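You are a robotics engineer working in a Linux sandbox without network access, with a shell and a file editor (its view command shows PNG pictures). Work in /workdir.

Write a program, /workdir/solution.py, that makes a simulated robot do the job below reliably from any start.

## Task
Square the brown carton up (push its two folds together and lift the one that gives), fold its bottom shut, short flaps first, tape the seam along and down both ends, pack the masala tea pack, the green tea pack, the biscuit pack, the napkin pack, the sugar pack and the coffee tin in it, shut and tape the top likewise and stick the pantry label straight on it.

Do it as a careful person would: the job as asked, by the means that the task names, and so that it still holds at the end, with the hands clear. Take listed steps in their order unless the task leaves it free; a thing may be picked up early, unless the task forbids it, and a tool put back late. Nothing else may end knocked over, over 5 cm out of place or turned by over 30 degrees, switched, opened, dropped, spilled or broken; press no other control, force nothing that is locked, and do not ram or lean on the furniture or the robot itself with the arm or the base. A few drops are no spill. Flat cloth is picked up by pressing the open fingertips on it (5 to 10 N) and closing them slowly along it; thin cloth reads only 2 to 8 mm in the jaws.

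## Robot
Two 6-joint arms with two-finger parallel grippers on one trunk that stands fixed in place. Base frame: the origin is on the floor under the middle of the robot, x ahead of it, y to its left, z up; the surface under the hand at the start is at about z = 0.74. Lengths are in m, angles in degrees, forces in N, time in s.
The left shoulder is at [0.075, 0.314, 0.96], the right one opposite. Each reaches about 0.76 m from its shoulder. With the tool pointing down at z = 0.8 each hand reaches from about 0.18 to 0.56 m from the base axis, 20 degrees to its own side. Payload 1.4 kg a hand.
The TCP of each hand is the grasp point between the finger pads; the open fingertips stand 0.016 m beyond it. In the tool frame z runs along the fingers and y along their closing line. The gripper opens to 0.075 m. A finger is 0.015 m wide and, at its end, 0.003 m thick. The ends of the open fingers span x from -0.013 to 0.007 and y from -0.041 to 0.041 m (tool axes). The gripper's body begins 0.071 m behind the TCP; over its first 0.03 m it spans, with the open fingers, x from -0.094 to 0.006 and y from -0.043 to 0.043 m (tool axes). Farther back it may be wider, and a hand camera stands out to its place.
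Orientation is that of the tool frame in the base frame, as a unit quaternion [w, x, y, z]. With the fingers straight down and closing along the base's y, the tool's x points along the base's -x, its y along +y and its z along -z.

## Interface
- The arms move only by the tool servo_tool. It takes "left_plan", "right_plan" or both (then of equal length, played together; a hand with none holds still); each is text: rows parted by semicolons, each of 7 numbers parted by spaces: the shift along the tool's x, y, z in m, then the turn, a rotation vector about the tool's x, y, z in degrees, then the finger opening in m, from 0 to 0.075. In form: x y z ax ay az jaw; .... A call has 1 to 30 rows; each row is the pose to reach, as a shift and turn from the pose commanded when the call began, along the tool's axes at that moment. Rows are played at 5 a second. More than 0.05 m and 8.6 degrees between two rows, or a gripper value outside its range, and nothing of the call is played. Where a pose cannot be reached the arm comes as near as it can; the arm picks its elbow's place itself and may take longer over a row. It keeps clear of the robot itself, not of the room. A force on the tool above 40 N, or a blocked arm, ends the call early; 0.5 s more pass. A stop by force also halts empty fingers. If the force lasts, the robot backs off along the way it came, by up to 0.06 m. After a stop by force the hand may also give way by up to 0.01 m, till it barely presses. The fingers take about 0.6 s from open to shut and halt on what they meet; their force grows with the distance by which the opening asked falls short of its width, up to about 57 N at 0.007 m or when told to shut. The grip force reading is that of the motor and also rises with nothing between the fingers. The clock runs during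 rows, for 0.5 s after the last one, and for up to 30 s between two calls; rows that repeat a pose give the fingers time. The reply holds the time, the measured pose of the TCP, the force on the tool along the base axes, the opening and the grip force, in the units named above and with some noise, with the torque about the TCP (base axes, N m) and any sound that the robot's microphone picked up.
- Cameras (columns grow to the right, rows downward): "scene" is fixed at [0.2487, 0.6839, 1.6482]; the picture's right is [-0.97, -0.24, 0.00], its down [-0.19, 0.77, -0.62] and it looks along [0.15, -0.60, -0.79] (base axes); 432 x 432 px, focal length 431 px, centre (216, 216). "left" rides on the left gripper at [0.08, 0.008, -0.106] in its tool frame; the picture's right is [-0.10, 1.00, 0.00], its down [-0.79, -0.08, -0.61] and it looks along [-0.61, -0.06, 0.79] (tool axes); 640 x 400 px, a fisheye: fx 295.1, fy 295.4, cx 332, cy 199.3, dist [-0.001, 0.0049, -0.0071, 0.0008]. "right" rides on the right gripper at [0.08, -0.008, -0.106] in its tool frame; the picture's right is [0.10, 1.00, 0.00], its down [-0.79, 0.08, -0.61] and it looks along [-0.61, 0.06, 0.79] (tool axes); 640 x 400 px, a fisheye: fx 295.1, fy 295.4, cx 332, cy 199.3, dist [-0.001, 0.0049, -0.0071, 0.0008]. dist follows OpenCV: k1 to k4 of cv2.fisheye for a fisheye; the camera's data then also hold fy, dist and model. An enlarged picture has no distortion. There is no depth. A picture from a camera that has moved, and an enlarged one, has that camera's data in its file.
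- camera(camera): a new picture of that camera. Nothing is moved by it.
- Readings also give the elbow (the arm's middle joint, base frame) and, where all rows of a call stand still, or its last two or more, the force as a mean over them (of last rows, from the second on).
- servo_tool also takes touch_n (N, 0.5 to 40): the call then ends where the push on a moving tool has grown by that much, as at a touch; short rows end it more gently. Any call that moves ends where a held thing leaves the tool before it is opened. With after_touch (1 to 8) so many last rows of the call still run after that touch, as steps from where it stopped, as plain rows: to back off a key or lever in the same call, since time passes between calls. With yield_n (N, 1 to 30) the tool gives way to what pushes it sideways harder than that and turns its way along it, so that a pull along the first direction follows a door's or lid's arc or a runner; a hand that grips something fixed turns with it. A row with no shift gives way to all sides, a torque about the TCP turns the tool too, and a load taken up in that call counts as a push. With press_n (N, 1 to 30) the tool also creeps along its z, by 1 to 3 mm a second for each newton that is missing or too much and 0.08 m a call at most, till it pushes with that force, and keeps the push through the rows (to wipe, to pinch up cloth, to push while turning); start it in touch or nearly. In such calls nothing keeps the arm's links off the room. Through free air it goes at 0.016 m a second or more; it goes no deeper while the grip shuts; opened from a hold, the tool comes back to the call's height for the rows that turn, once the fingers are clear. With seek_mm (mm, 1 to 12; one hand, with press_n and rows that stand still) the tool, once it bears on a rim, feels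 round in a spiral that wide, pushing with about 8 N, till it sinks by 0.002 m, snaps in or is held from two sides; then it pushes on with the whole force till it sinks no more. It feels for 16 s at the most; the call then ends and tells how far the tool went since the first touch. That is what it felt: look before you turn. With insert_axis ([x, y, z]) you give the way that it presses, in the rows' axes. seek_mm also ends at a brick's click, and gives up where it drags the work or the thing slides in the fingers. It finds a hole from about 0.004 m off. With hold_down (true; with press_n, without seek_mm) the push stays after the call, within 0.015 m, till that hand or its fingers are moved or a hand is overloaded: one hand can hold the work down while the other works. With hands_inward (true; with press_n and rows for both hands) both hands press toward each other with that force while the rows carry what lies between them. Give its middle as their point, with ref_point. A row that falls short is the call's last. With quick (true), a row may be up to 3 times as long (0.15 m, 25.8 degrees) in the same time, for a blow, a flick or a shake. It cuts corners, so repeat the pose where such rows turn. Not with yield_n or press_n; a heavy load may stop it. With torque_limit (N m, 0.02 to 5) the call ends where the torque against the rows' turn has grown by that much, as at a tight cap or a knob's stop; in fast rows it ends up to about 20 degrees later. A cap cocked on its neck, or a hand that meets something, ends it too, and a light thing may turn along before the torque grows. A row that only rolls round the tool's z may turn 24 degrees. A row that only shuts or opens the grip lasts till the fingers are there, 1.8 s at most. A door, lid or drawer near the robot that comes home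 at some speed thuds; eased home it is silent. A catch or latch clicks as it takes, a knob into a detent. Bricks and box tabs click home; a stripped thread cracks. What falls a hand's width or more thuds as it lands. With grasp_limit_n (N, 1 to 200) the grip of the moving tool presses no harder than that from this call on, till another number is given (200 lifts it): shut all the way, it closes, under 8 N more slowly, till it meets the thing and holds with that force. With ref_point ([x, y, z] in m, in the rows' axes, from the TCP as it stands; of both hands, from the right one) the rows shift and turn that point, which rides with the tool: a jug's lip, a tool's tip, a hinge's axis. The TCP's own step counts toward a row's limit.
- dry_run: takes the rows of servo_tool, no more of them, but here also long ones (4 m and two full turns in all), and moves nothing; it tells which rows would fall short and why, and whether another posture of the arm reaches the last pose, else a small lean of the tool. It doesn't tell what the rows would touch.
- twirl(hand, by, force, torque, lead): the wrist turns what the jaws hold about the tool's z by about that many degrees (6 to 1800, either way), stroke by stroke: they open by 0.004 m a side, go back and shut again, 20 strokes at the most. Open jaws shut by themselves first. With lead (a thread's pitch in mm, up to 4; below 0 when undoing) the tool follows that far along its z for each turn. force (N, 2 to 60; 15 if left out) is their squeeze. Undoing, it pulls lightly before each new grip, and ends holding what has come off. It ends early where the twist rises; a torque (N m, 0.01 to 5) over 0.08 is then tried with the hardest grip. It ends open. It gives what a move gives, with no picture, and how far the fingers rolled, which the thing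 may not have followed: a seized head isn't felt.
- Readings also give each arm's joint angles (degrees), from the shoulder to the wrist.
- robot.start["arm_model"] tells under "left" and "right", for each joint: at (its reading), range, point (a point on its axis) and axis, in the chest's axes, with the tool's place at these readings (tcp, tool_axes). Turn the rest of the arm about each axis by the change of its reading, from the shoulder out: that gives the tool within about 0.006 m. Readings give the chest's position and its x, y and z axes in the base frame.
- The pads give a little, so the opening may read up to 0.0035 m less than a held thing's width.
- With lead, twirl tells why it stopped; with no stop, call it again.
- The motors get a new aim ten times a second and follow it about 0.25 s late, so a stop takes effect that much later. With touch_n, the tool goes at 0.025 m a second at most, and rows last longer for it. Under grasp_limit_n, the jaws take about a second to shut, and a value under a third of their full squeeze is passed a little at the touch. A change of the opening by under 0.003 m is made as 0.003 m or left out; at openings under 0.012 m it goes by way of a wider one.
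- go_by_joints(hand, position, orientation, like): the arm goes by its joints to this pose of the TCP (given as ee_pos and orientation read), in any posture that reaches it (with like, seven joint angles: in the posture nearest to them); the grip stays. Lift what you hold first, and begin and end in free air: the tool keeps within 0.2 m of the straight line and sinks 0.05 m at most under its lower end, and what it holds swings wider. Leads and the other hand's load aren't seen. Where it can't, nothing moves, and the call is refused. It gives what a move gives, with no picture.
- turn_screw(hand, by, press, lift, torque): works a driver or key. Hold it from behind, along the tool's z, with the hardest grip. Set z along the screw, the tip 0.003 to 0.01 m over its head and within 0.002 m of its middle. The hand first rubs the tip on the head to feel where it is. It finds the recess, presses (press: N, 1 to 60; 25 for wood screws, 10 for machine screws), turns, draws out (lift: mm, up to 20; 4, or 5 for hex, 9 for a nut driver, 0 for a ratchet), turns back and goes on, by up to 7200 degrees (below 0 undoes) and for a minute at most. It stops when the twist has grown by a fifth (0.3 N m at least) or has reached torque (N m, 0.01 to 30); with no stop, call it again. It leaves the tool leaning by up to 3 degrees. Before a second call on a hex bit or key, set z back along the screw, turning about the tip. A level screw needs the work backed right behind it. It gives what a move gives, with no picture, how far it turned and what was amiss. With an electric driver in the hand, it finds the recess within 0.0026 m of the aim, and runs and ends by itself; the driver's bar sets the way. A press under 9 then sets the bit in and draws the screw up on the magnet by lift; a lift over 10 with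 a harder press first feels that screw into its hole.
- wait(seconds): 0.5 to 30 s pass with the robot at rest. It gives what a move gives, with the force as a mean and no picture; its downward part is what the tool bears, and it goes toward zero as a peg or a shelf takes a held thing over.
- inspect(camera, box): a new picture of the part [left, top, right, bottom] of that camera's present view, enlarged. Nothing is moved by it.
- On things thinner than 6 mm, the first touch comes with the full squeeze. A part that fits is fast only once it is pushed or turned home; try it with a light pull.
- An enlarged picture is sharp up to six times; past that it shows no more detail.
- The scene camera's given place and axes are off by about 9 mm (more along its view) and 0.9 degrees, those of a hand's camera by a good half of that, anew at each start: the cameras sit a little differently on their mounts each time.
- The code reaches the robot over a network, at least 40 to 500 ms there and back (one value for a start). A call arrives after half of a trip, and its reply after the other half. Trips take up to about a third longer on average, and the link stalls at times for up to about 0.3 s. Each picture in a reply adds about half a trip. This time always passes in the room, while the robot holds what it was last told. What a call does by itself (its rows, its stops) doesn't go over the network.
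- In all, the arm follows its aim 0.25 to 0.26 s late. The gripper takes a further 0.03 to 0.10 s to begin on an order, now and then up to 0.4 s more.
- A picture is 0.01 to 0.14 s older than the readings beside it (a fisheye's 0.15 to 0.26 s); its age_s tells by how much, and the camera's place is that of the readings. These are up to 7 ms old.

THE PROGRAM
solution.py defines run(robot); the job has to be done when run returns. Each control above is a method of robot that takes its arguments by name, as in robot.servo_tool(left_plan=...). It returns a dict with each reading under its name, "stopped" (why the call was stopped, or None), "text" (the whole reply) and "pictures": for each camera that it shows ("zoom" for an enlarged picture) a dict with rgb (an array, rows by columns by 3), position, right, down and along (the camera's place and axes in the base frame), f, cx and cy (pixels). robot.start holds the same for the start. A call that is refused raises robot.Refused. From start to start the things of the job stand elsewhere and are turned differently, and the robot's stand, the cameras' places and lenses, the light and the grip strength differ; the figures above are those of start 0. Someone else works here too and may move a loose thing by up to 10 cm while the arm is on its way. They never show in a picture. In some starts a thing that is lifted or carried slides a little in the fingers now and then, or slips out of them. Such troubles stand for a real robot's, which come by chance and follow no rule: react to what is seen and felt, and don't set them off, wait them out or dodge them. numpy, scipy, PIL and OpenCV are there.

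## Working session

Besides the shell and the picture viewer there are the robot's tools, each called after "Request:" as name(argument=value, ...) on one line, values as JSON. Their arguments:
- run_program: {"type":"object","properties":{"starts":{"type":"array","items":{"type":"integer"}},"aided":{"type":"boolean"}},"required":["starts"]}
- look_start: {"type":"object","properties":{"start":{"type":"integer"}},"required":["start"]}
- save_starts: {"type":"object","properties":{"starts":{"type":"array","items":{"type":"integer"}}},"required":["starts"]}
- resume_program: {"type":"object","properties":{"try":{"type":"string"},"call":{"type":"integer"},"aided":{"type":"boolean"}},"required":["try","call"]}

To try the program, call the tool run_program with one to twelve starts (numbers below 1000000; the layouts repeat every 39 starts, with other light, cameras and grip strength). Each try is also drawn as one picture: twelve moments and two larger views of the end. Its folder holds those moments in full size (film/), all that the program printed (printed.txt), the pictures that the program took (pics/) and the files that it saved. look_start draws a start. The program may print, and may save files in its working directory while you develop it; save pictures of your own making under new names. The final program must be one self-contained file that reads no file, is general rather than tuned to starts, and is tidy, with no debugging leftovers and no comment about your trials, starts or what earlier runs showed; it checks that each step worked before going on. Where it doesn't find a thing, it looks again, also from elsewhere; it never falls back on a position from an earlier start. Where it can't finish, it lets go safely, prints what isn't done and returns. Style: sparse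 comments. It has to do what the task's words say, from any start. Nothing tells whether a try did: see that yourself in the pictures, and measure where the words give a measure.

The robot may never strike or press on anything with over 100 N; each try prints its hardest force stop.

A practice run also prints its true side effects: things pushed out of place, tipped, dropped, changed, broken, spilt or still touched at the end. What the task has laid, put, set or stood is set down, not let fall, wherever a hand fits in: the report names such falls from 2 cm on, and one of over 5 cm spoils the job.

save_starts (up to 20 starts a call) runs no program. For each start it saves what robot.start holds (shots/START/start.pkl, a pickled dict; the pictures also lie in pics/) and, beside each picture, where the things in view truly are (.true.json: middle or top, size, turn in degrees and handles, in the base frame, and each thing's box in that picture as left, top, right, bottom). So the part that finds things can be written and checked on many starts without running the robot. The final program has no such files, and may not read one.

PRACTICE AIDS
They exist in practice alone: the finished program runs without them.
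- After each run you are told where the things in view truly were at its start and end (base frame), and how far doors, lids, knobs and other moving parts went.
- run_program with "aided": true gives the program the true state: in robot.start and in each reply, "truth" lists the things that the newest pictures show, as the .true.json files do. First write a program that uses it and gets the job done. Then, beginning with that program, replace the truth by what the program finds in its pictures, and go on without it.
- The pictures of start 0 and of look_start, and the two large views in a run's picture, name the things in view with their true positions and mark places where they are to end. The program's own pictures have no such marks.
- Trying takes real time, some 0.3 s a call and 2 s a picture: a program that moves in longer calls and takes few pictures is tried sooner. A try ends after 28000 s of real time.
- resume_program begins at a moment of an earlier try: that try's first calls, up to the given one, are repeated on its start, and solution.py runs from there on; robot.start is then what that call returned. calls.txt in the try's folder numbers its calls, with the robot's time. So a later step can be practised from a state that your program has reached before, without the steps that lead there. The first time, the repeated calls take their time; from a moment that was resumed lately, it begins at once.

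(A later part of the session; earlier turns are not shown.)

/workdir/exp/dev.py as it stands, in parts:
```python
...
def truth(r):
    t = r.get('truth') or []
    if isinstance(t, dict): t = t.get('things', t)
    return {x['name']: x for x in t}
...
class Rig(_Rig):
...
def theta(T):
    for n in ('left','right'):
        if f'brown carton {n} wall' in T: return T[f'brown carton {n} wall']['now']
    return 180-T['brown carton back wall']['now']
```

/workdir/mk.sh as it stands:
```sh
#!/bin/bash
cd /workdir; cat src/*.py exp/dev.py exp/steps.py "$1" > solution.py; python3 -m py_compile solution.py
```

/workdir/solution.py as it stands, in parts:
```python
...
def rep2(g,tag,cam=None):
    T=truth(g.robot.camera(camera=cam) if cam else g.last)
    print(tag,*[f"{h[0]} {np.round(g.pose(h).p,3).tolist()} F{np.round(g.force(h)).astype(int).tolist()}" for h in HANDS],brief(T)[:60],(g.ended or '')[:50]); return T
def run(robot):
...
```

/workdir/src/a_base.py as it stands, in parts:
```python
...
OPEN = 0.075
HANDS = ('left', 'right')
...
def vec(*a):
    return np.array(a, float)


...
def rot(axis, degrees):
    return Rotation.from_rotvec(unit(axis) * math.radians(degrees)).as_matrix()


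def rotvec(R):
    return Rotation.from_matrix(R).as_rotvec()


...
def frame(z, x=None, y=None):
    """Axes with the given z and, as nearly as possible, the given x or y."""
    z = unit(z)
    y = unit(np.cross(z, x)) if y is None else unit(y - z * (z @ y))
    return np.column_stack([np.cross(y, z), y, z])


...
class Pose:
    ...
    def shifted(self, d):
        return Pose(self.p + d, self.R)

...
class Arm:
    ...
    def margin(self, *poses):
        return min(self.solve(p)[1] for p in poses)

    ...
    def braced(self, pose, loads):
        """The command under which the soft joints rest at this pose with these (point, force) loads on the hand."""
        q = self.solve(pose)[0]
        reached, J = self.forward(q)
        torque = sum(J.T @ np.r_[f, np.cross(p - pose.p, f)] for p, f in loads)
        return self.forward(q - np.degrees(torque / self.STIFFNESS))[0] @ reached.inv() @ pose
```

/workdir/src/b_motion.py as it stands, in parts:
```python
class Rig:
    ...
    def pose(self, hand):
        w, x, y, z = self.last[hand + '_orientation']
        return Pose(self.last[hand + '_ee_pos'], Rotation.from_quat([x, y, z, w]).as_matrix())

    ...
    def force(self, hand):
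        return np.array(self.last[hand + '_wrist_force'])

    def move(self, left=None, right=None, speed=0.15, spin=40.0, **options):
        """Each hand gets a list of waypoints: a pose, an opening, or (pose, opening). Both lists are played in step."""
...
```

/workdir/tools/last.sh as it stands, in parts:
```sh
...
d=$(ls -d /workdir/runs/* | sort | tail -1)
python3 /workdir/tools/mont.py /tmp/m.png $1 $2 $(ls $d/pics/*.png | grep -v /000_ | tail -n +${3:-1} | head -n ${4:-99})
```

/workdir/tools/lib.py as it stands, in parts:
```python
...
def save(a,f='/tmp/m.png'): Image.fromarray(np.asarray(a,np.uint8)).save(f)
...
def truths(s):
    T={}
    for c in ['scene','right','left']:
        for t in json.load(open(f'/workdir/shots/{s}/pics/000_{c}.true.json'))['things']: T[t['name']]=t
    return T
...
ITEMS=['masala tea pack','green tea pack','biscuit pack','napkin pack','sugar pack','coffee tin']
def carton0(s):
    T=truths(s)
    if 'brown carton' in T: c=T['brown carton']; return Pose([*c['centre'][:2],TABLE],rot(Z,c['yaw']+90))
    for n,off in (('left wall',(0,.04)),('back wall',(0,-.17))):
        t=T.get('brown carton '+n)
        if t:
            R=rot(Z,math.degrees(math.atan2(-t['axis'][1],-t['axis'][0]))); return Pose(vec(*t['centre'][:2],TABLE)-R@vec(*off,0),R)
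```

Request:
resume_program(try="020_start3", call=11, aided=true)

```text
start 3: the program crashed; ended at 47 s after 15 calls; force stops 0; side effects: none; picture: runs/030_start3/film.png
truly, at the start (base frame, m): brown carton middle [0.328, -0.017, 0.742], turned -93.0 degrees; masala tea pack middle [0.52, 0.28, 0.76], turned -1.0 degrees; brown carton inside top [0.284, -0.015, 0.828], turned -93.0 degrees; green tea pack middle [0.282, 0.382, 0.76], turned -158.0 degrees; biscuit pack middle [0.581, -0.032, 0.755], turned -87.0 degrees; napkin pack middle [0.407, 0.249, 0.753], turned 154.0 degrees; sugar pack middle [0.286, 0.231, 0.757], turned 143.0 degrees; coffee tin middle [0.544, 0.103, 0.76], turned 125.0 degrees; pantry label middle [0.687, -0.228, 0.815], turned -55.0 degrees; brown carton front bottom flap middle [0.235, -0.013, 0.742], turned to 0.0 degrees (shut 90.0, open 0.0); brown carton left bottom flap middle [0.24, 0.027, 0.749], turned to 0.0 degrees (shut 90.0, open 0.0); brown carton left wall middle [0.33, 0.023, 0.749], turned to 2.0 degrees (shut 90.0, open 0.0); brown carton back bottom flap middle [0.227, -0.183, 0.752], turned to 0.0 degrees (shut 90.0, open 0.0); brown carton back wall middle [0.321, -0.187, 0.752], turned to 178.0 degrees (shut 90.0, open 0.0); brown carton left top flap middle [0.42, 0.019, 0.749], turned to 0.0 degrees (shut 90.0, open 0.0); brown carton front top flap middle [0.422, -0.021, 0.742], turned to 0.0 degrees (shut 90.0, open 0.0)
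truly, at the end (base frame, m): brown carton middle [0.322, 0.002, 0.742], turned -94.0 degrees; masala tea pack middle [0.52, 0.28, 0.76], turned -1.0 degrees; green tea pack middle [0.282, 0.382, 0.76], turned -158.0 degrees; biscuit pack middle [0.581, -0.032, 0.755], turned -87.0 degrees; napkin pack middle [0.407, 0.249, 0.753], turned 154.0 degrees; sugar pack middle [0.286, 0.231, 0.757], turned 143.0 degrees; coffee tin middle [0.544, 0.103, 0.76], turned 125.0 degrees; pantry label middle [0.687, -0.228, 0.815], turned -55.0 degrees; brown carton right wall middle [0.312, -0.148, 0.825], turned to 74.0 degrees (shut 90.0, open 0.0); brown carton left wall middle [0.329, 0.105, 0.826], turned to 74.0 degrees (shut 90.0, open 0.0); brown carton right bottom flap middle [0.222, -0.142, 0.825], turned to -0.0 degrees (shut 90.0, open 0.0); brown carton left top flap middle [0.419, 0.099, 0.826], turned to 0.6 degrees (shut 90.0, open 0.0); brown carton left bottom flap middle [0.239, 0.111, 0.826], turned to 0.0 degrees (shut 90.0, open 0.0); brown carton right top flap middle [0.401, -0.154, 0.825], turned to -0.0 degrees (shut 90.0, open 0.0); brown carton back wall middle [0.319, -0.045, 0.909], turned to 106.0 degrees (shut 90.0, open 0.0); brown carton back bottom flap middle [0.225, -0.038, 0.909], turned to 0.0 degrees (shut 90.0, open 0.0)
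truly, parts that move: brown carton front bottom flap turns from 90 (shut) to 0 (open) degrees: 0 at the start, 0 to 0 on the way, 0 at the end; brown carton left bottom flap turns from 90 (shut) to 0 (open) degrees: 0 at the start, 0 to 0 on the way, 0 at the end; brown carton left wall turns from 90 (shut) to 0 (open) degrees: 2 at the start, 2 to 79.9 on the way, 74 at the end; brown carton back bottom flap turns from 90 (shut) to 0 (open) degrees: 0 at the start, 0 to 0 on the way, 0 at the end; brown carton back wall turns from 90 (shut) to 0 (open) degrees: 178 at the start, 100.1 to 178 on the way, 106 at the end; brown carton left top flap turns from 90 (shut) to 0 (open) degrees: 0 at the start, 0 to 0.6 on the way, 0.6 at the end; brown carton front top flap turns from 90 (shut) to 0 (open) degrees: 0 at the start, 0 to 0 on the way, 0 at the end; brown carton right wall turns from 90 (shut) to 0 (open) degrees: 74.5 at the start, 68.8 to 79.9 on the way, 74 at the end
## 40 -20 0 0 [20, 26]
 clamp l [0.329, 0.106, 0.851] F[-2, 2, 1] r [0.316, -0.174, 0.844] F[1, -4, -2] C [0.328, -0.008, 0.748] y-92 t3 bbf=0 bw=108 lbf=-0 ltf=1 l 
 up l [0.326, 0.104, 0.889] F[0, 2, -3] r [0.315, -0.173, 0.883] F[1, -2, -2] C [0.326, -0.004, 0.754] y-93 t6 bbf=0 bw=108 lbf=0 ltf=1 lw 
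## 25 -60 0 0 [13, 10]
 clamp l [0.331, 0.126, 0.842] F[0, 3, 0] r [0.316, -0.16, 0.842] F[0, -2, -2] C [0.326, 0.016, 0.742] y-94 t0 bbf=0 bw=108 lbf=0 ltf=1 lw= 
 up l [0.33, 0.126, 0.878] F[0, 2, -3] r [0.314, -0.16, 0.878] F[1, -3, -4] C [0.322, 0.003, 0.774] y-94 t1 bbf=0 bw=100 lbf=0 ltf=1 lw= 
Traceback (most recent call last):
  File "solution.py", line 450, in run
    c=T['brown carton']; C = Pose([*c['centre'][:2], TABLE], rot(Z, c['yaw']+90))
      ~^^^^^^^^^^^^^^^^
KeyError: 'brown carton'
```

```bash
cd /workdir; cat >> exp/dev.py <<'EOF'
def wall_frames(th):
    t=0.00175; c,s=math.cos(math.radians(th)),math.sin(math.radians(th))
    e=vec(0,-c,s); n=vec(0,s,c); a=vec(0,-0.125,t); b=vec(0,0.125,t)
    return dict(front=(vec(0,0,0),Z,None), right=(a+0.085*e-t*n,n,a), left=(b+0.085*e+t*n,-n,b+0.17*e), back=(vec(0,0,t)+0.17*e+t*Z,-Z,a+0.17*e))
def carton_pose(T):
    """(pose of the front wall's centre, theta) from whatever parts are seen"""
    def fit(th):
        W=wall_frames(th); A,B=[],[]
        for n,t in T.items():
            w=n.split()[2:]
            if not n.startswith('brown carton') or w==['inside']: continue
            if not w: A.append(0*Z); B.append(t['centre']); continue
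            c,nn,pv=W[w[0]]
            if w[1]=='wall': A+=[c,pv]; B+=[t['centre'],t['pivot']]; continue
            d=X if w[1]=='top' else -X; a=math.radians(t['now']); p=c+0.0505*d
            A+=[p,p+0.0425*(math.cos(a)*d+math.sin(a)*nn)]; B+=[t['pivot'],t['centre']]
        A,B=np.array(A),np.array(B); R=Rotation.align_vectors(B-B.mean(0),A-A.mean(0))[0].as_matrix()
        P=Pose(B.mean(0)-R@A.mean(0),R); return P,np.abs(P@A-B).max()
    try: th=theta(T)
    except KeyError: th=min(np.arange(60,110,1.0),key=lambda a:fit(a)[1])
    return fit(th)[0],th
def carton_mid(T):
    P,th=carton_pose(T); W=wall_frames(th); return Pose(P@((W['left'][0]+W['right'][0])/2),P.R),th
def flaps(T):
    return ' '.join(''.join(w[0] for w in n.split()[2:4])+f"={t['now']:.0f}" for n,t in sorted(T.items()) if n.endswith('flap') and abs(t['now'])>1.5)
def cstate(T):
    try: M,th=carton_mid(T)
    except Exception as e: return 'unseen'
    return f"M {np.round(M.p,3).tolist()} rv {np.round(np.degrees(rotvec(M.R))).astype(int).tolist()} th {th:.0f} {flaps(T)}"
EOF
cat > exp/e9.py <<'EOF'
def tips(jaw):
    return np.array([[x,s*(jaw/2+t),0.016] for x in (-0.011,0.007) for s in (1,-1) for t in (0,0.003)])
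def clamp2(g,h,M,gam,phi,roll,jaw,gap=0,F=0):
    s=1 if h=='left' else -1
    u=rot(Y,phi)@Z
    R=M.R@frame(-(math.cos(math.radians(gam))*s*Y+math.sin(math.radians(gam))*u),x=u)@rot(Z,s*roll)
    P=tips(jaw)@R.T; d=P@(-s*M.R[:,1]); c=P[d>d.max()-0.0005].mean(0)
    p=M@(s*(0.1285+gap)*Y)
    return g.arm[h].braced(Pose(p-c,R),[(p,s*F*M.R[:,1])])
def rep2(g,tag,cam=None):
    T=truth(g.robot.camera(camera=cam) if cam else g.last)
    print(tag,*[f"{h[0]} {np.round(g.pose(h).p,3).tolist()} F{np.round(g.force(h)).astype(int).tolist()}" for h in HANDS],cstate(T),(g.ended or '')[:50]); return T
def run(robot):
    g = Rig(robot)
    both=lambda f,**k: g.move(**{h:f(h) for h in HANDS},**k)
    for gam,phi,roll,jaw,F in ((25,-60,90,0,8),(40,-60,0,0,8),(40,-20,0,0,12),(45,-20,90,0,8),(45,-20,180,0,8),(25,-80,0,OPEN,8),(32,-40,0,OPEN,10),(32,-100,0,OPEN,10)):
        M,th=carton_mid(truth(robot.camera(camera='scene'))); M=M.shifted(0.01*Z)
        c=lambda h,dz=0,gap=0,F=0: clamp2(g,h,M.shifted(dz*Z),gam,phi,roll,jaw,gap,F)
        m=[round(g.arm[h].margin(c(h,0.03,0.05),c(h,0,0,F),c(h,0.04,0,F))) for h in HANDS]
        print('##',gam,phi,roll,jaw,F,m)
        if min(m)<0: continue
        both(lambda h:[(c(h,0.03,0.05),jaw),c(h,0,0.02)])
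        both(lambda h:[c(h),c(h,0,0,F)],speed=0.04); rep2(g,' c')
        both(lambda h:[c(h,0.04,0,F)],speed=0.05); rep2(g,' u','scene')
        both(lambda h:[c(h,0,0,F),c(h),c(h,0,0.03),c(h,0.03,0.05)],speed=0.08)
EOF
./mk.sh exp/e9.py
```

```text
(no output)
```

Request:
resume_program(try="020_start3", call=11, aided=true)

```text
start 3: the program ran to its end; ended at 86 s after 33 calls; force stops 0; side effects: none; picture: runs/031_start3/film.png
truly, at the start (base frame, m): brown carton middle [0.328, -0.017, 0.742], turned -93.0 degrees; masala tea pack middle [0.52, 0.28, 0.76], turned -1.0 degrees; brown carton inside top [0.284, -0.015, 0.828], turned -93.0 degrees; green tea pack middle [0.282, 0.382, 0.76], turned -158.0 degrees; biscuit pack middle [0.581, -0.032, 0.755], turned -87.0 degrees; napkin pack middle [0.407, 0.249, 0.753], turned 154.0 degrees; sugar pack middle [0.286, 0.231, 0.757], turned 143.0 degrees; coffee tin middle [0.544, 0.103, 0.76], turned 125.0 degrees; pantry label middle [0.687, -0.228, 0.815], turned -55.0 degrees; brown carton front bottom flap middle [0.235, -0.013, 0.742], turned to 0.0 degrees (shut 90.0, open 0.0); brown carton left bottom flap middle [0.24, 0.027, 0.749], turned to 0.0 degrees (shut 90.0, open 0.0); brown carton left wall middle [0.33, 0.023, 0.749], turned to 2.0 degrees (shut 90.0, open 0.0); brown carton back bottom flap middle [0.227, -0.183, 0.752], turned to 0.0 degrees (shut 90.0, open 0.0); brown carton back wall middle [0.321, -0.187, 0.752], turned to 178.0 degrees (shut 90.0, open 0.0); brown carton left top flap middle [0.42, 0.019, 0.749], turned to 0.0 degrees (shut 90.0, open 0.0); brown carton front top flap middle [0.422, -0.021, 0.742], turned to 0.0 degrees (shut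 90.0, open 0.0)
truly, at the end (base frame, m): brown carton middle [0.331, -0.037, 0.742], turned -93.0 degrees; masala tea pack middle [0.52, 0.28, 0.76], turned -1.0 degrees; green tea pack middle [0.282, 0.382, 0.76], turned -158.0 degrees; biscuit pack middle [0.581, -0.032, 0.755], turned -87.0 degrees; napkin pack middle [0.407, 0.249, 0.753], turned 154.0 degrees; sugar pack middle [0.282, 0.204, 0.757], turned 137.0 degrees; coffee tin middle [0.544, 0.103, 0.76], turned 125.0 degrees; pantry label middle [0.687, -0.228, 0.815], turned -55.0 degrees; brown carton right wall middle [0.323, -0.187, 0.825], turned to 74.0 degrees (shut 90.0, open 0.0); brown carton left wall middle [0.337, 0.066, 0.826], turned to 74.0 degrees (shut 90.0, open 0.0); brown carton right bottom flap middle [0.233, -0.182, 0.825], turned to 0.2 degrees (shut 90.0, open 0.0); brown carton right top flap middle [0.413, -0.192, 0.825], turned to -0.0 degrees (shut 90.0, open 0.0); brown carton left bottom flap middle [0.247, 0.071, 0.826], turned to 0.0 degrees (shut 90.0, open 0.0); brown carton left top flap middle [0.427, 0.06, 0.826], turned to 0.6 degrees (shut 90.0, open 0.0); brown carton back wall middle [0.329, -0.084, 0.909], turned to 106.0 degrees (shut 90.0, open 0.0); brown carton back bottom flap middle [0.235, -0.079, 0.909], turned to 0.0 degrees (shut 90.0, open 0.0)
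truly, parts that move: brown carton front bottom flap turns from 90 (shut) to 0 (open) degrees: 0 at the start, 0 to 0.1 on the way, 0.1 at the end; brown carton left bottom flap turns from 90 (shut) to 0 (open) degrees: 0 at the start, 0 to 0 on the way, 0 at the end; brown carton left wall turns from 90 (shut) to 0 (open) degrees: 2 at the start, 2 to 89.4 on the way, 74 at the end; brown carton back bottom flap turns from 90 (shut) to 0 (open) degrees: 0 at the start, 0 to 0 on the way, 0 at the end; brown carton back wall turns from 90 (shut) to 0 (open) degrees: 178 at the start, 90.6 to 178 on the way, 106 at the end; brown carton left top flap turns from 90 (shut) to 0 (open) degrees: 0 at the start, 0 to 0.6 on the way, 0.6 at the end; brown carton front top flap turns from 90 (shut) to 0 (open) degrees: 0 at the start, 0 to 0 on the way, 0 at the end; brown carton right wall turns from 90 (shut) to 0 (open) degrees: 74.5 at the start, 48.7 to 89.4 on the way, 74 at the end
## 25 -60 90 0 8 [10, 10]
 c l [0.328, 0.101, 0.843] F[-2, 5, 0] r [0.316, -0.182, 0.838] F[-1, -5, 0] M [0.326, -0.036, 0.826] rv [0, 0, -3] th 75  
 u l [0.322, 0.102, 0.874] F[0, 4, -5] r [0.311, -0.179, 0.875] F[0, -3, -1] M [0.319, -0.037, 0.859] rv [-1, 1, -3] th 89  
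## 40 -60 0 0 8 [-6, 7]
## 40 -20 0 0 12 [13, 28]
 c l [0.317, 0.069, 0.857] F[0, 2, 1] r [0.305, -0.192, 0.848] F[2, -3, -3] M [0.316, -0.056, 0.841] rv [-9, 0, -4] th 57  
 u l [0.317, 0.069, 0.894] F[0, 2, -1] r [0.302, -0.192, 0.887] F[-1, 1, -1] M [0.315, -0.041, 0.845] rv [-10, 0, -5] th 57  
## 45 -20 90 0 8 [36, 26]
 c l [0.327, 0.109, 0.832] F[2, 10, 4] r [0.313, -0.17, 0.833] F[-2, -6, 1] M [0.325, -0.026, 0.82] rv [0, 0, -3] th 65  
 u l [0.324, 0.099, 0.874] F[0, 2, 0] r [0.304, -0.162, 0.869] F[-1, -2, -2] M [0.318, -0.02, 0.839] rv [-8, 0, -4] th 58  
## 45 -20 180 0 8 [25, 18]
 c l [0.331, 0.119, 0.835] F[0, 7, 1] r [0.315, -0.164, 0.836] F[-1, -6, 0] M [0.332, -0.02, 0.829] rv [0, 0, -3] th 86  
 u l [0.33, 0.117, 0.874] F[-2, 5, -2] r [0.311, -0.167, 0.871] F[0, -7, -2] M [0.332, -0.02, 0.83] rv [0, 0, -3] th 86  
## 25 -80 0 0.075 8 [-19, -21]
## 32 -40 0 0.075 10 [24, 19]
 c l [0.336, 0.102, 0.844] F[1, 8, 3] r [0.315, -0.181, 0.84] F[-2, -3, 2] M [0.333, -0.038, 0.829] rv [0, 0, -3] th 89  
 u l [0.335, 0.102, 0.88] F[0, 7, -2] r [0.315, -0.18, 0.879] F[0, -5, -2] M [0.332, -0.038, 0.829] rv [0, 0, -3] th 89  
## 32 -100 0 0.075 10 [-48, -89]
```

```bash
cd /workdir; cat exp/e7.py | head -30; cat >> exp/steps.py <<'EOF'
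def tips(jaw):
    return np.array([[x,s*(jaw/2+t),0.016] for x in (-0.011,0.007) for s in (1,-1) for t in (0,0.003)])
def clamp2(g,h,M,gam,phi,roll,jaw,gap=0,F=0):
    s=1 if h=='left' else -1
    u=rot(Y,phi)@Z
    R=M.R@frame(-(math.cos(math.radians(gam))*s*Y+math.sin(math.radians(gam))*u),x=u)@rot(Z,s*roll)
    P=tips(jaw)@R.T; d=P@(-s*M.R[:,1]); c=P[d>d.max()-0.0005].mean(0)
    p=M@(s*(0.1285+gap)*Y)
    return g.arm[h].braced(Pose(p-c,R),[(p,s*F*M.R[:,1])])
def rep2(g,tag,cam=None):
    T=truth(g.robot.camera(camera=cam) if cam else g.last)
    print(tag,'d',round(np.linalg.norm(g.pose('left').p-g.pose('right').p),4),*[f"F{np.round(g.force(h)).astype(int).tolist()}" for h in HANDS],cstate(T),(g.ended or '')[:50]); return T
EOF
cat > exp/e9.py <<'EOF'
def run(robot):
    g = Rig(robot)
    both=lambda f,**k: g.move(**{h:f(h) for h in HANDS},**k)
    for gam,phi,roll,jaw,F in ((18,-70,90,0,8),(18,-70,135,0,8),(18,-70,180,0,8),(25,-60,180,0,8),(32,-60,90,0,8),(32,-60,0,0,8),(25,-30,90,0,8),(25,-30,0,0,8),(25,-50,0,OPEN,8),(18,-55,0,OPEN,8)):
        M,th=carton_mid(truth(robot.camera(camera='scene'))); M=M.shifted(0.02*Z)
        c=lambda h,dz=0,gap=0,F=0: clamp2(g,h,M.shifted(dz*Z),gam,phi,roll,jaw,gap,F)
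        m=[round(g.arm[h].margin(c(h,0.03,0.04),c(h,0,0,F),c(h,0.04,0,F))) for h in HANDS]
        print('##',gam,phi,roll,jaw,F,m,np.round(M.p,3))
        if min(m)<0: continue
        both(lambda h:[(c(h,0.03,0.04),jaw),c(h,0,0.02)])
        both(lambda h:[c(h),c(h,0,0,F)],speed=0.04)
        both(lambda h:[c(h,0.04,0,F)],speed=0.05); rep2(g,' u','scene')
        both(lambda h:[c(h,0,0,F),c(h),c(h,0,0.03),c(h,0.03,0.04)],speed=0.08)
EOF
./mk.sh exp/e9.py
```

```text
def run(robot):
    g = Rig(robot)
    c = truth(robot.start)['brown carton']
    T=square(g,Pose([*c['centre'][:2], TABLE], rot(Z, c['yaw']+90)))
    c=T['brown carton']; C = Pose([*c['centre'][:2], TABLE], rot(Z, c['yaw']+90))
    M0=Pose(C@vec(0,-0.06*math.cos(math.radians(theta(T))),0.097),C.R)
    both=lambda f,**k: must(g,**{h:f(h) for h in HANDS},**k)
    A={'left':(-40,32,1),'right':(-45,32,1)}
    c=lambda h,M,gap=0,F=0: clamp(g,h,M,A[h][0],gap,F,*A[h][1:])
    up=lambda h:clamp(g,h,M0.shifted(0.13*Z),-20,0.1,0,60,A[h][2])
    def rp(tag):
        T=truth(g.last); print(tag,g.last['clock'],g.force('left').round(),g.force('right').round(),*[T[f'brown carton {h} wall']['centre'] for h in HANDS],*[g.pose(h).p.round(3) for h in HANDS])
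    both(lambda h:[(up(h),OPEN),c(h,M0.shifted(0.05*Z),0.05),c(h,M0,0.03)])
    g.look('left');g.look('right')
    for F in (2,4,8):
        both(lambda h:[c(h,M0),c(h,M0,0,F)],speed=0.04); rp('clamp')
        both(lambda h:[c(h,M0.shifted(0.02*X),0,F)],speed=0.03); rp('fwd')
        both(lambda h:[c(h,M0,0,F),c(h,M0.shifted(0.02*Z),0,F)],speed=0.03); rp('up')
        both(lambda h:[c(h,M0,0,F),c(h,M0,0.01)],speed=0.08)
```

Request:
resume_program(try="020_start3", call=11, aided=true)

```text
start 3: the program ran to its end; ended at 87 s after 40 calls; force stops 0; side effects: none; picture: runs/032_start3/film.png
truly, at the start (base frame, m): brown carton middle [0.328, -0.017, 0.742], turned -93.0 degrees; masala tea pack middle [0.52, 0.28, 0.76], turned -1.0 degrees; brown carton inside top [0.284, -0.015, 0.828], turned -93.0 degrees; green tea pack middle [0.282, 0.382, 0.76], turned -158.0 degrees; biscuit pack middle [0.581, -0.032, 0.755], turned -87.0 degrees; napkin pack middle [0.407, 0.249, 0.753], turned 154.0 degrees; sugar pack middle [0.286, 0.231, 0.757], turned 143.0 degrees; coffee tin middle [0.544, 0.103, 0.76], turned 125.0 degrees; pantry label middle [0.687, -0.228, 0.815], turned -55.0 degrees; brown carton front bottom flap middle [0.235, -0.013, 0.742], turned to 0.0 degrees (shut 90.0, open 0.0); brown carton left bottom flap middle [0.24, 0.027, 0.749], turned to 0.0 degrees (shut 90.0, open 0.0); brown carton left wall middle [0.33, 0.023, 0.749], turned to 2.0 degrees (shut 90.0, open 0.0); brown carton back bottom flap middle [0.227, -0.183, 0.752], turned to 0.0 degrees (shut 90.0, open 0.0); brown carton back wall middle [0.321, -0.187, 0.752], turned to 178.0 degrees (shut 90.0, open 0.0); brown carton left top flap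 middle [0.42, 0.019, 0.749], turned to 0.0 degrees (shut 90.0, open 0.0); brown carton front top flap middle [0.422, -0.021, 0.742], turned to 0.0 degrees (shut 90.0, open 0.0)
truly, at the end (base frame, m): masala tea pack middle [0.52, 0.28, 0.76], turned -1.0 degrees; green tea pack middle [0.282, 0.382, 0.76], turned -158.0 degrees; biscuit pack middle [0.581, -0.032, 0.755], turned -87.0 degrees; napkin pack middle [0.407, 0.249, 0.753], turned 154.0 degrees; sugar pack middle [0.286, 0.231, 0.757], turned 143.0 degrees; coffee tin middle [0.544, 0.103, 0.76], turned 125.0 degrees; pantry label middle [0.687, -0.228, 0.815], turned -55.0 degrees; brown carton right wall middle [0.295, -0.215, 0.826], turned to 76.0 degrees (shut 90.0, open 0.0); brown carton left wall middle [0.32, 0.037, 0.827], turned to 76.0 degrees (shut 90.0, open 0.0); brown carton right top flap middle [0.385, -0.224, 0.826], turned to -0.0 degrees (shut 90.0, open 0.0); brown carton right bottom flap middle [0.206, -0.206, 0.826], turned to -0.0 degrees (shut 90.0, open 0.0); brown carton left bottom flap middle [0.231, 0.046, 0.827], turned to 0.0 degrees (shut 90.0, open 0.0); brown carton left top flap middle [0.41, 0.028, 0.827], turned to 0.6 degrees (shut 90.0, open 0.0); brown carton back wall middle [0.306, -0.109, 0.91], turned to 104.0 degrees (shut 90.0, open 0.0); brown carton back top flap middle [0.399, -0.118, 0.91], turned to 0.0 degrees (shut 90.0, open 0.0); brown carton back bottom flap middle [0.213, -0.1, 0.91], turned to 0.0 degrees (shut 90.0, open 0.0)
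truly, parts that move: brown carton front bottom flap turns from 90 (shut) to 0 (open) degrees: 0 at the start, 0 to 0 on the way, 0 at the end; brown carton left bottom flap turns from 90 (shut) to 0 (open) degrees: 0 at the start, 0 to 0 on the way, 0 at the end; brown carton left wall turns from 90 (shut) to 0 (open) degrees: 2 at the start, 2 to 91.4 on the way, 76 at the end; brown carton back bottom flap turns from 90 (shut) to 0 (open) degrees: 0 at the start, 0 to 0 on the way, 0 at the end; brown carton back wall turns from 90 (shut) to 0 (open) degrees: 178 at the start, 88.6 to 178 on the way, 104 at the end; brown carton left top flap turns from 90 (shut) to 0 (open) degrees: 0 at the start, 0 to 0.6 on the way, 0.6 at the end; brown carton front top flap turns from 90 (shut) to 0 (open) degrees: 0 at the start, 0 to 0 on the way, 0 at the end; brown carton right wall turns from 90 (shut) to 0 (open) degrees: 74.5 at the start, 62.5 to 91.4 on the way, 76 at the end
## 18 -70 90 0 8 [-2, 4] [ 0.328 -0.04   0.845]
## 18 -70 135 0 8 [-14, -17] [ 0.328 -0.04   0.845]
## 18 -70 180 0 8 [-28, -55] [ 0.328 -0.04   0.845]
## 25 -60 180 0 8 [-11, -14] [ 0.328 -0.04   0.845]
## 32 -60 90 0 8 [12, 8] [ 0.328 -0.04   0.845]
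 u d 0.279 F[0, 5, -4] F[0, -4, -2] M [0.32, -0.038, 0.862] rv [1, 1, -3] th 91  
## 32 -60 0 0 8 [1, 13] [ 0.323 -0.064  0.845]
 u d 0.284 F[0, 6, -4] F[1, -2, -3] M [0.319, -0.06, 0.86] rv [0, 1, -5] th 86  
## 25 -30 90 0 8 [25, 16] [ 0.318 -0.077  0.845]
 u d 0.2722 F[2, 0, -2] F[-1, -1, -2] M [0.322, -0.062, 0.84] rv [-6, 0, -4] th 68  
## 25 -30 0 0 8 [15, 18] [ 0.324 -0.065  0.841]
 u d 0.2787 F[-1, -1, -4] F[0, -2, -1] M [0.321, -0.044, 0.829] rv [-3, 0, -5] th 67  
## 25 -50 0 0.075 8 [19, 14] [ 0.32  -0.049  0.839]
 u d 0.2836 F[1, 3, -2] F[0, -2, -2] M [0.313, -0.048, 0.863] rv [0, 1, -4] th 89  
## 18 -55 0 0.075 8 [7, 8] [ 0.309 -0.069  0.845]
 u d 0.2826 F[1, 3, -1] F[-1, 0, 1] M [0.313, -0.067, 0.859] rv [-1, -9, -4] th 88
```

```bash
cd /workdir
cat > tools/layouts.py <<'EOF'
import sys; sys.path.insert(0,'/workdir/tools')
from lib import *
S=170; W,H=int(1.25*S),int(0.85*S)
def px(p): return np.int32(np.stack([(0.5-p[...,1])*S,(0.85-p[...,0])*S],-1))
def rect(c,yaw,a,b): return np.array([c[:2]+(rot(Z,yaw)@vec(i*a/2,j*b/2,0))[:2] for i,j in ((1,1),(1,-1),(-1,-1),(-1,1))])
ims=[]
for s in range(39):
    im=np.full((H,W,3),235,np.uint8); T=truths(s); C=carton0(s)
    for v in np.arange(-0.6,0.9,0.2):
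        cv2.line(im,px(vec(v,1)),px(vec(v,-1)),(205,205,205)); cv2.line(im,px(vec(1,v)),px(vec(-1,v)),(205,205,205) if abs(v)>0.01 else (150,150,150))
    if C: cv2.fillPoly(im,[px(rect(C@vec(0,-0.085,0),math.degrees(math.atan2(C.R[1,0],C.R[0,0])),0.271,0.42))],(190,150,100))
    for n,t in T.items():
        if 'carton' in n or 'size' not in t or 'centre' not in t: continue
        col=(0,90,200) if n in ITEMS else (220,0,0) if 'gun' in n else (255,255,255) if n=='pantry label' else (60,60,60)
        cv2.fillPoly(im,[px(rect(np.array(t['centre']),t['yaw'],*t['size'][:2]))],col)
    for y in (0.3,-0.3): cv2.circle(im,px(vec(0.06,y)),4,(0,0,0),-1)
    cv2.putText(im,str(s),(2,12),0,0.45,(0,0,0)); im[-1]=0; im[:,-1]=0; ims.append(im)
ims+=[ims[0]*0]*3
save(np.vstack([np.hstack(ims[i:i+6]) for i in range(0,42,6)]))
EOF
python3 tools/layouts.py
```

```text
(no output)
```

View /tmp/m.png

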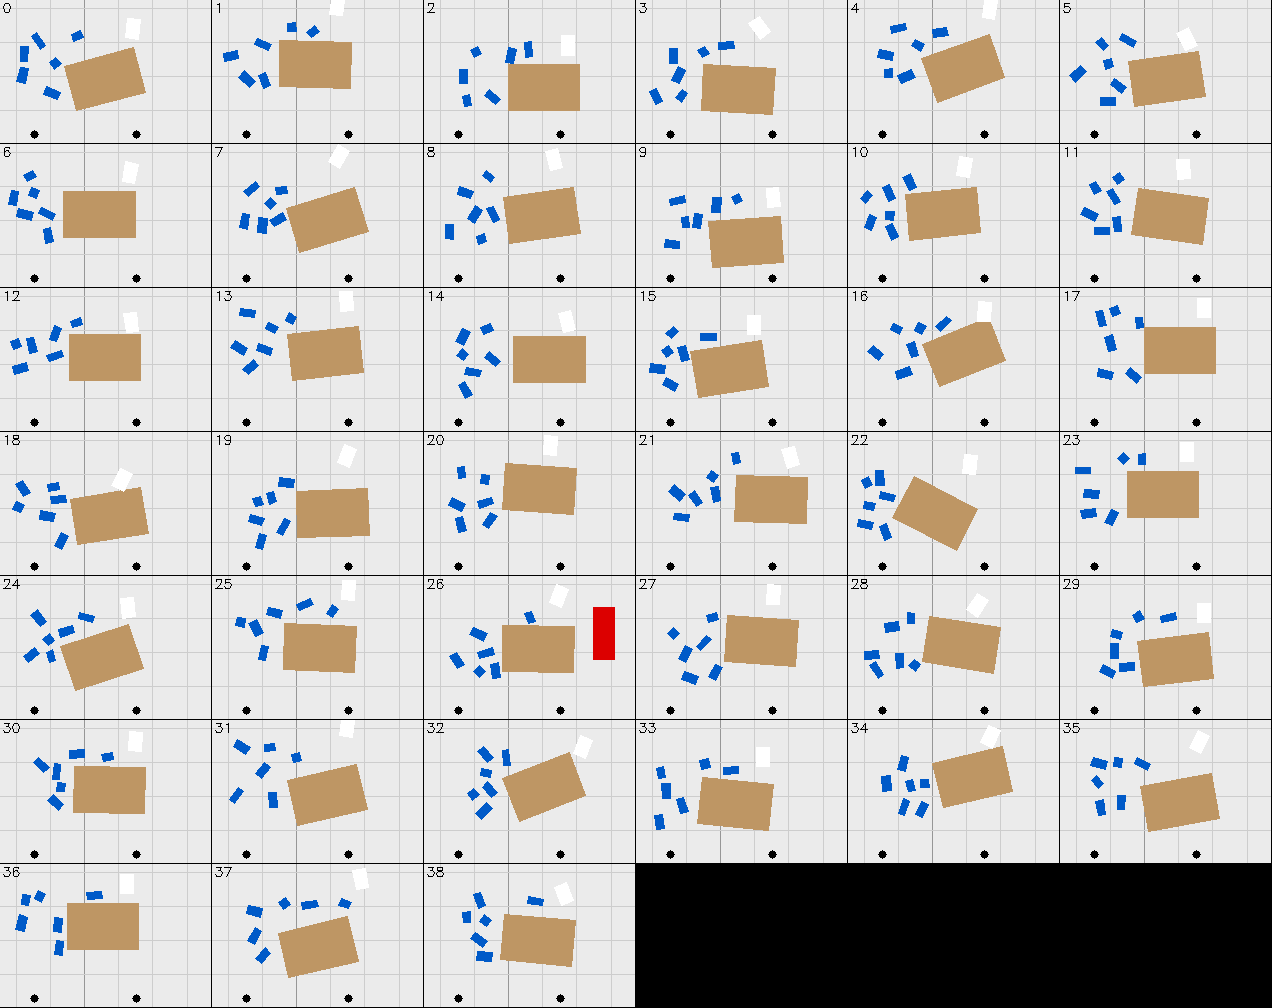

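```bash
cd /workdir; cat > exp/e10.py <<'EOF'
def straddle(g,h,M,tilt,phi,gap=0,F=0,flip=1):
    s=1 if h=='left' else -1
    u=rot(Y,phi)@Z
    R=M.R@frame(-(math.sin(math.radians(tilt))*s*Y+math.cos(math.radians(tilt))*u),y=flip*Y)
    c=R@vec(-0.003,s*flip*OPEN/2,0.016); p=M@(s*(0.1285+gap)*Y)
    return g.arm[h].braced(Pose(p-c,R),[(p,s*F*M.R[:,1])])
def run(robot):
    g = Rig(robot)
    both=lambda f,**k: g.move(**{h:f(h) for h in HANDS},**k)
    for dx in (0,-0.035):
        M,th=carton_mid(truth(robot.camera(camera='scene'))); M=Pose(M@vec(dx,-0.06*math.cos(math.radians(th)),0.058),M.R)
        c=lambda h,dz=0,gap=0,F=0,phi=0: straddle(g,h,M.shifted(dz*Z),42,phi,gap,F)
        print('## S',dx,[round(g.arm[h].margin(c(h,0.05,0.02),c(h,0,0,6),c(h,0.05,0,6,-30))) for h in HANDS])
        both(lambda h:[(c(h,0.06,0.02),OPEN),c(h,0,0.015)])
        both(lambda h:[c(h),c(h,0,0,6)],speed=0.04); rep2(g,' c')
        both(lambda h:[c(h,0.06,0,6)],speed=0.05); rep2(g,' u','scene')
        both(lambda h:[c(h,0.06,0,6,-30)],speed=0.05); rep2(g,' r')
        both(lambda h:[c(h,0.06,0,6),c(h,0,0,6),c(h),c(h,0,0.02),c(h,0.06,0.03)],speed=0.08)
    M,th=carton_mid(truth(robot.camera(camera='scene'))); M=M.shifted(0.005*Z)
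    c=lambda h,dz=0,gap=0,F=0,roll=30,phi=-60: clamp2(g,h,M.shifted(dz*Z),23,phi,roll,0,gap,F)
    print('## T',np.round(M.p,3),[round(g.arm[h].margin(c(h,0.06,0.05),c(h,0,0,10),c(h,0.09,0,10,-30,-30))) for h in HANDS])
    both(lambda h:[(c(h,0.08,0.06),0),c(h,0,0.02)])
    both(lambda h:[c(h),c(h,0,0,12)],speed=0.04); rep2(g,' c')
    both(lambda h:[c(h,0.09,0,12)],speed=0.06); rep2(g,' u','scene')
    for t in (1/3,2/3,1):
        both(lambda h:[c(h,0.09,0,12,30-60*k,-60+30*k) for k in (t-1/6,t)],speed=0.06,spin=25); rep2(g,' r')
    both(lambda h:[c(h,0.045,0,12,-30,-30)],speed=0.04); rep2(g,' d')
    both(lambda h:[c(h,0.045,0,0,-30,-30),c(h,0.045,0.04,0,-30,-30)],speed=0.06); rep2(g,' free','scene')
EOF
./mk.sh exp/e10.py
```

```text
(no output)
```

Request:
resume_program(try="020_start3", call=11, aided=true)

```text
start 3: the program ran to its end; ended at 69 s after 25 calls; force stops 0; side effects: st carton left is still touched; picture: runs/033_start3/film.png
truly, at the start (base frame, m): brown carton middle [0.328, -0.017, 0.742], turned -93.0 degrees; masala tea pack middle [0.52, 0.28, 0.76], turned -1.0 degrees; brown carton inside top [0.284, -0.015, 0.828], turned -93.0 degrees; green tea pack middle [0.282, 0.382, 0.76], turned -158.0 degrees; biscuit pack middle [0.581, -0.032, 0.755], turned -87.0 degrees; napkin pack middle [0.407, 0.249, 0.753], turned 154.0 degrees; sugar pack middle [0.286, 0.231, 0.757], turned 143.0 degrees; coffee tin middle [0.544, 0.103, 0.76], turned 125.0 degrees; pantry label middle [0.687, -0.228, 0.815], turned -55.0 degrees; brown carton front bottom flap middle [0.235, -0.013, 0.742], turned to 0.0 degrees (shut 90.0, open 0.0); brown carton left bottom flap middle [0.24, 0.027, 0.749], turned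 to 0.0 degrees (shut 90.0, open 0.0); brown carton left wall middle [0.33, 0.023, 0.749], turned to 2.0 degrees (shut 90.0, open 0.0); brown carton back bottom flap middle [0.227, -0.183, 0.752], turned to 0.0 degrees (shut 90.0, open 0.0); brown carton back wall middle [0.321, -0.187, 0.752], turned to 178.0 degrees (shut 90.0, open 0.0); brown carton left top flap middle [0.42, 0.019, 0.749], turned to 0.0 degrees (shut 90.0, open 0.0); brown carton front top flap middle [0.422, -0.021, 0.742], turned to 0.0 degrees (shut 90.0, open 0.0)
truly, at the end (base frame, m): brown carton middle [0.315, 0.061, 0.742], turned -93.0 degrees; masala tea pack middle [0.52, 0.28, 0.76], turned -1.0 degrees; brown carton inside top [0.271, 0.063, 0.828], turned -93.0 degrees; green tea pack middle [0.282, 0.382, 0.76], turned -158.0 degrees; biscuit pack middle [0.581, -0.032, 0.755], turned -87.0 degrees; napkin pack middle [0.407, 0.249, 0.753], turned 154.0 degrees; sugar pack middle [0.286, 0.244, 0.757], turned 152.0 degrees; coffee tin middle [0.544, 0.103, 0.76], turned 125.0 degrees; pantry label middle [0.687, -0.228, 0.815], turned -55.0 degrees; brown carton left wall middle [0.319, 0.139, 0.815], turned to 55.6 degrees (shut 90.0, open 0.0); brown carton right wall middle [0.307, -0.114, 0.813], turned to 55.6 degrees (shut 90.0, open 0.0); brown carton left top flap middle [0.409, 0.134, 0.815], turned to 0.6 degrees (shut 90.0, open 0.0); brown carton right top flap middle [0.397, -0.118, 0.813], turned to -0.0 degrees (shut 90.0, open 0.0); brown carton left bottom flap middle [0.229, 0.144, 0.815], turned to 0.0 degrees (shut 90.0, open 0.0); brown carton right bottom flap middle [0.217, -0.109, 0.813], turned to -0.0 degrees (shut 90.0, open 0.0); brown carton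 back wall middle [0.311, -0.035, 0.886], turned to 124.4 degrees (shut 90.0, open 0.0)
truly, parts that move: brown carton front bottom flap turns from 90 (shut) to 0 (open) degrees: 0 at the start, 0 to 0.1 on the way, 0.1 at the end; brown carton left bottom flap turns from 90 (shut) to 0 (open) degrees: 0 at the start, 0 to 0 on the way, 0 at the end; brown carton left wall turns from 90 (shut) to 0 (open) degrees: 2 at the start, 2 to 75.3 on the way, 55.6 at the end; brown carton back bottom flap turns from 90 (shut) to 0 (open) degrees: 0 at the start, 0 to 0 on the way, 0 at the end; brown carton back wall turns from 90 (shut) to 0 (open) degrees: 178 at the start, 104.7 to 178 on the way, 124.4 at the end; brown carton left top flap turns from 90 (shut) to 0 (open) degrees: 0 at the start, 0 to 0.6 on the way, 0.6 at the end; brown carton front top flap turns from 90 (shut) to 0 (open) degrees: 0 at the start, 0 to 0 on the way, 0 at the end; brown carton right wall turns from 90 (shut) to 0 (open) degrees: 74.5 at the start, 27.7 to 75.3 on the way, 55.6 at the end
## S 0 [40, 26]
 c d 0.217 F[-2, 5, 0] F[-4, -5, 1] M [0.328, -0.038, 0.826] rv [0, 0, -2] th 75  
 u d 0.1932 F[-1, 0, -2] F[0, 0, 0] M [0.328, -0.038, 0.824] rv [0, 0, -2] th 71  
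 r d 0.1887 F[3, -2, 1] F[2, -2, 1] M [0.328, -0.038, 0.824] rv [0, 0, -2] th 71  
## S -0.035 [39, 24]
 c d 0.2175 F[-1, 6, -1] F[1, -5, 0] M [0.328, -0.048, 0.817] rv [0, 0, -2] th 60  
 u d 0.1927 F[-2, 1, -1] F[0, -1, -1] M [0.326, -0.05, 0.823] rv [0, 0, -2] th 69  
 r d 0.1878 F[3, -1, 1] F[2, -2, 2] M [0.326, -0.05, 0.823] rv [0, 0, -2] th 69  
## T [ 0.327 -0.04   0.812] [-9, 9]
 c d 0.2739 F[0, 2, 2] F[0, -1, -3] M [0.322, 0.004, 0.79] rv [-2, 0, -4] th 28  
 u d 0.2722 F[-2, 1, 0] F[0, 0, -2] M [0.317, -0.007, 0.833] rv [-5, 0, -4] th 61  
 r d 0.2705 F[0, 0, 2] F[-2, 1, -3] M [0.318, -0.005, 0.834] rv [-6, 0, -4] th 61  
 r d 0.2712 F[0, 1, 1] F[2, -3, -2] M [0.318, -0.004, 0.834] rv [-6, 0, -3] th 60  
 r d 0.2711 F[0, 0, 0] F[1, -2, -2] M [0.317, -0.003, 0.832] rv [-5, 0, -2] th 60  left hand out of reach, approached as far as the a
 d d 0.2728 F[-1, -1, 1] F[-3, 2, 1] M [0.311, 0.002, 0.824] rv [-3, 0, -4] th 59  left hand out of reach, approached as far as the a
 free d 0.2805 F[0, 0, 2] F[-1, 0, 1] M [0.313, 0.013, 0.814] rv [0, 0, -3] th 56  left hand out of reach, approached as far as the a
```

```bash
cd /workdir; cat > exp/e11.py <<'EOF'
def run(robot):
    g = Rig(robot)
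    both=lambda f,**k: g.move(**{h:f(h) for h in HANDS},**k)
    M,th=carton_mid(truth(robot.camera(camera='scene'))); M=M.shifted(0.015*Z)
    def rp(tag):
        T=truth(g.last); N,th=carton_mid(T)
        print(tag,*[f"{np.round(1000*(g.pose(h).p-ref[h])).astype(int).tolist()} F{np.round(g.force(h)).astype(int).tolist()}" for h in HANDS],'C',np.round(1000*(N.p-M.p)).astype(int).tolist(),np.round(np.degrees(rotvec(N.R))).astype(int).tolist(),round(th))
    for gam,phi,F in ((32,-35,10),(32,-60,10),(25,-35,14)):
        c=lambda h,dz=0,gap=0,F=0,dx=0: clamp2(g,h,M.shifted(dz*Z+dx*X),gam,phi,0,OPEN,gap,F)
        print('##',gam,phi,[round(g.arm[h].margin(c(h,0,0,F))) for h in HANDS])
        ref={h:c(h).p for h in HANDS}
        both(lambda h:[(c(h,0.03,0.04),OPEN),c(h,0,0.02)])
        both(lambda h:[c(h),c(h,0,0,F)],speed=0.04); rp('c')
        robot.wait(seconds=2); g.last=robot.wait(seconds=1); rp('wait')
        if gam==32: robot.inspect(camera='right',box=[180,150,480,350])
        both(lambda h:[c(h,-0.02,0,F)],speed=0.02); rp('dn')
        both(lambda h:[c(h,0,0,F)],speed=0.02); rp('0')
        both(lambda h:[c(h,0.02,0,F)],speed=0.02); rp('up')
        both(lambda h:[c(h,0,0,F),c(h),c(h,0,0.03),c(h,0.03,0.04)],speed=0.08)
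        M,th=carton_mid(truth(robot.camera(camera='scene'))); M=M.shifted(0.015*Z)
EOF
./mk.sh exp/e11.py
```

```text
(no output)
```

Request:
resume_program(try="020_start3", call=11, aided=true)

```text
start 3: the program ran to its end; ended at 78 s after 30 calls; force stops 0; side effects: none; picture: runs/034_start3/film.png
truly, at the start (base frame, m): brown carton middle [0.328, -0.017, 0.742], turned -93.0 degrees; masala tea pack middle [0.52, 0.28, 0.76], turned -1.0 degrees; brown carton inside top [0.284, -0.015, 0.828], turned -93.0 degrees; green tea pack middle [0.282, 0.382, 0.76], turned -158.0 degrees; biscuit pack middle [0.581, -0.032, 0.755], turned -87.0 degrees; napkin pack middle [0.407, 0.249, 0.753], turned 154.0 degrees; sugar pack middle [0.286, 0.231, 0.757], turned 143.0 degrees; coffee tin middle [0.544, 0.103, 0.76], turned 125.0 degrees; pantry label middle [0.687, -0.228, 0.815], turned -55.0 degrees; brown carton front bottom flap middle [0.235, -0.013, 0.742], turned to 0.0 degrees (shut 90.0, open 0.0); brown carton left bottom flap middle [0.24, 0.027, 0.749], turned to 0.0 degrees (shut 90.0, open 0.0); brown carton left wall middle [0.33, 0.023, 0.749], turned to 2.0 degrees (shut 90.0, open 0.0); brown carton back bottom flap middle [0.227, -0.183, 0.752], turned to 0.0 degrees (shut 90.0, open 0.0); brown carton back wall middle [0.321, -0.187, 0.752], turned to 178.0 degrees (shut 90.0, open 0.0); brown carton left top flap middle [0.42, 0.019, 0.749], turned to 0.0 degrees (shut 90.0, open 0.0); brown carton front top flap middle [0.422, -0.021, 0.742], turned to 0.0 degrees (shut 90.0, open 0.0)
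truly, at the end (base frame, m): brown carton middle [0.345, 0.02, 0.742], turned -70.0 degrees; masala tea pack middle [0.52, 0.28, 0.76], turned -1.0 degrees; green tea pack middle [0.282, 0.382, 0.76], turned -158.0 degrees; biscuit pack middle [0.581, -0.032, 0.755], turned -87.0 degrees; napkin pack middle [0.407, 0.249, 0.753], turned 154.0 degrees; sugar pack middle [0.256, 0.241, 0.757], turned 156.0 degrees; coffee tin middle [0.544, 0.103, 0.76], turned 125.0 degrees; pantry label middle [0.687, -0.228, 0.815], turned -55.0 degrees; brown carton left wall middle [0.312, 0.113, 0.825], turned to 70.6 degrees (shut 90.0, open 0.0); brown carton right bottom flap middle [0.312, -0.156, 0.823], turned to 0.3 degrees (shut 90.0, open 0.0); brown carton left top flap middle [0.396, 0.143, 0.824], turned to 0.6 degrees (shut 90.0, open 0.0); brown carton right wall middle [0.397, -0.126, 0.823], turned to 70.6 degrees (shut 90.0, open 0.0); brown carton left bottom flap middle [0.227, 0.083, 0.825], turned to 0.0 degrees (shut 90.0, open 0.0); brown carton back bottom flap middle [0.276, -0.064, 0.906], turned to 0.0 degrees (shut 90.0, open 0.0); brown carton right top flap middle [0.482, -0.095, 0.823], turned to -0.0 degrees (shut 90.0, open 0.0); brown carton back wall middle [0.364, -0.033, 0.906], turned to 109.4 degrees (shut 90.0, open 0.0)
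truly, parts that move: brown carton front bottom flap turns from 90 (shut) to 0 (open) degrees: 0 at the start, 0 to 0.1 on the way, 0.1 at the end; brown carton left bottom flap turns from 90 (shut) to 0 (open) degrees: 0 at the start, 0 to 0 on the way, 0 at the end; brown carton left wall turns from 90 (shut) to 0 (open) degrees: 2 at the start, 2 to 82.5 on the way, 70.6 at the end; brown carton back bottom flap turns from 90 (shut) to 0 (open) degrees: 0 at the start, 0 to 0 on the way, 0 at the end; brown carton back wall turns from 90 (shut) to 0 (open) degrees: 178 at the start, 97.5 to 178 on the way, 109.4 at the end; brown carton left top flap turns from 90 (shut) to 0 (open) degrees: 0 at the start, 0 to 0.6 on the way, 0.6 at the end; brown carton front top flap turns from 90 (shut) to 0 (open) degrees: 0 at the start, 0 to 0 on the way, 0 at the end; brown carton right wall turns from 90 (shut) to 0 (open) degrees: 74.5 at the start, 53.9 to 82.5 on the way, 70.6 at the end
## 32 -35 [21, 22]
c [-8, -8, 8] F[1, 2, -2] [-7, 7, 3] F[-1, -2, 1] C [7, 1, 10] [-11, 0, 2] 72
wait [-8, -9, 8] F[0, 2, 1] [-7, 8, 3] F[0, -1, 0] C [7, 1, 12] [-11, 0, 2] 71
dn [-9, -9, -11] F[0, 2, 2] [-10, 9, -17] F[-1, -2, 2] C [11, -1, 12] [-12, 0, 4] 68
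0 [-8, -10, 7] F[0, 2, -1] [-8, 9, 1] F[2, -1, -4] C [11, 1, 13] [-12, 0, 4] 67
up [-9, -11, 27] F[0, 0, -4] [-9, 9, 21] F[0, -1, -2] C [10, 5, 14] [-13, -1, 4] 67
## 32 -60 [-16, 14]
c [-3, 31, 21] F[-1, 2, 2] [2, -21, 11] F[0, -2, 2] C [0, 0, -15] [0, 0, 8] 74
wait [-3, 31, 21] F[0, 0, 1] [3, -21, 11] F[0, -1, 0] C [0, 0, -15] [0, 0, 8] 74
dn [-2, 26, 19] F[0, 0, 2] [-1, -13, 6] F[0, -1, 0] C [0, 2, -15] [0, 0, 8] 75
0 [-2, 20, 18] F[-1, 2, 2] [-5, -6, 4] F[0, -2, 2] C [-1, 6, -14] [0, 0, 8] 78
up [-4, 11, 20] F[1, 0, -1] [-12, 4, 9] F[-1, 1, -1] C [-4, 13, -13] [0, 0, 7] 81
## 25 -35 [13, 16]
c [-5, -14, 11] F[0, 2, -1] [-15, 18, 1] F[1, -2, 0] C [-2, 3, 21] [-18, -2, 15] 58
wait [-5, -14, 11] F[0, 0, 0] [-16, 18, 1] F[1, -2, 0] C [-2, 3, 21] [-18, -2, 15] 58
dn [-8, -15, -10] F[-1, 1, 2] [-18, 19, -18] F[-1, -2, 1] C [2, -2, 18] [-17, -2, 16] 54
0 [-8, -15, 8] F[-1, 0, -1] [-18, 19, -2] F[0, -2, -1] C [2, 5, 19] [-17, -3, 17] 55
up [-8, -15, 29] F[0, 0, -2] [-17, 19, 19] F[1, -1, -1] C [0, 10, 20] [-18, -2, 16] 56
```

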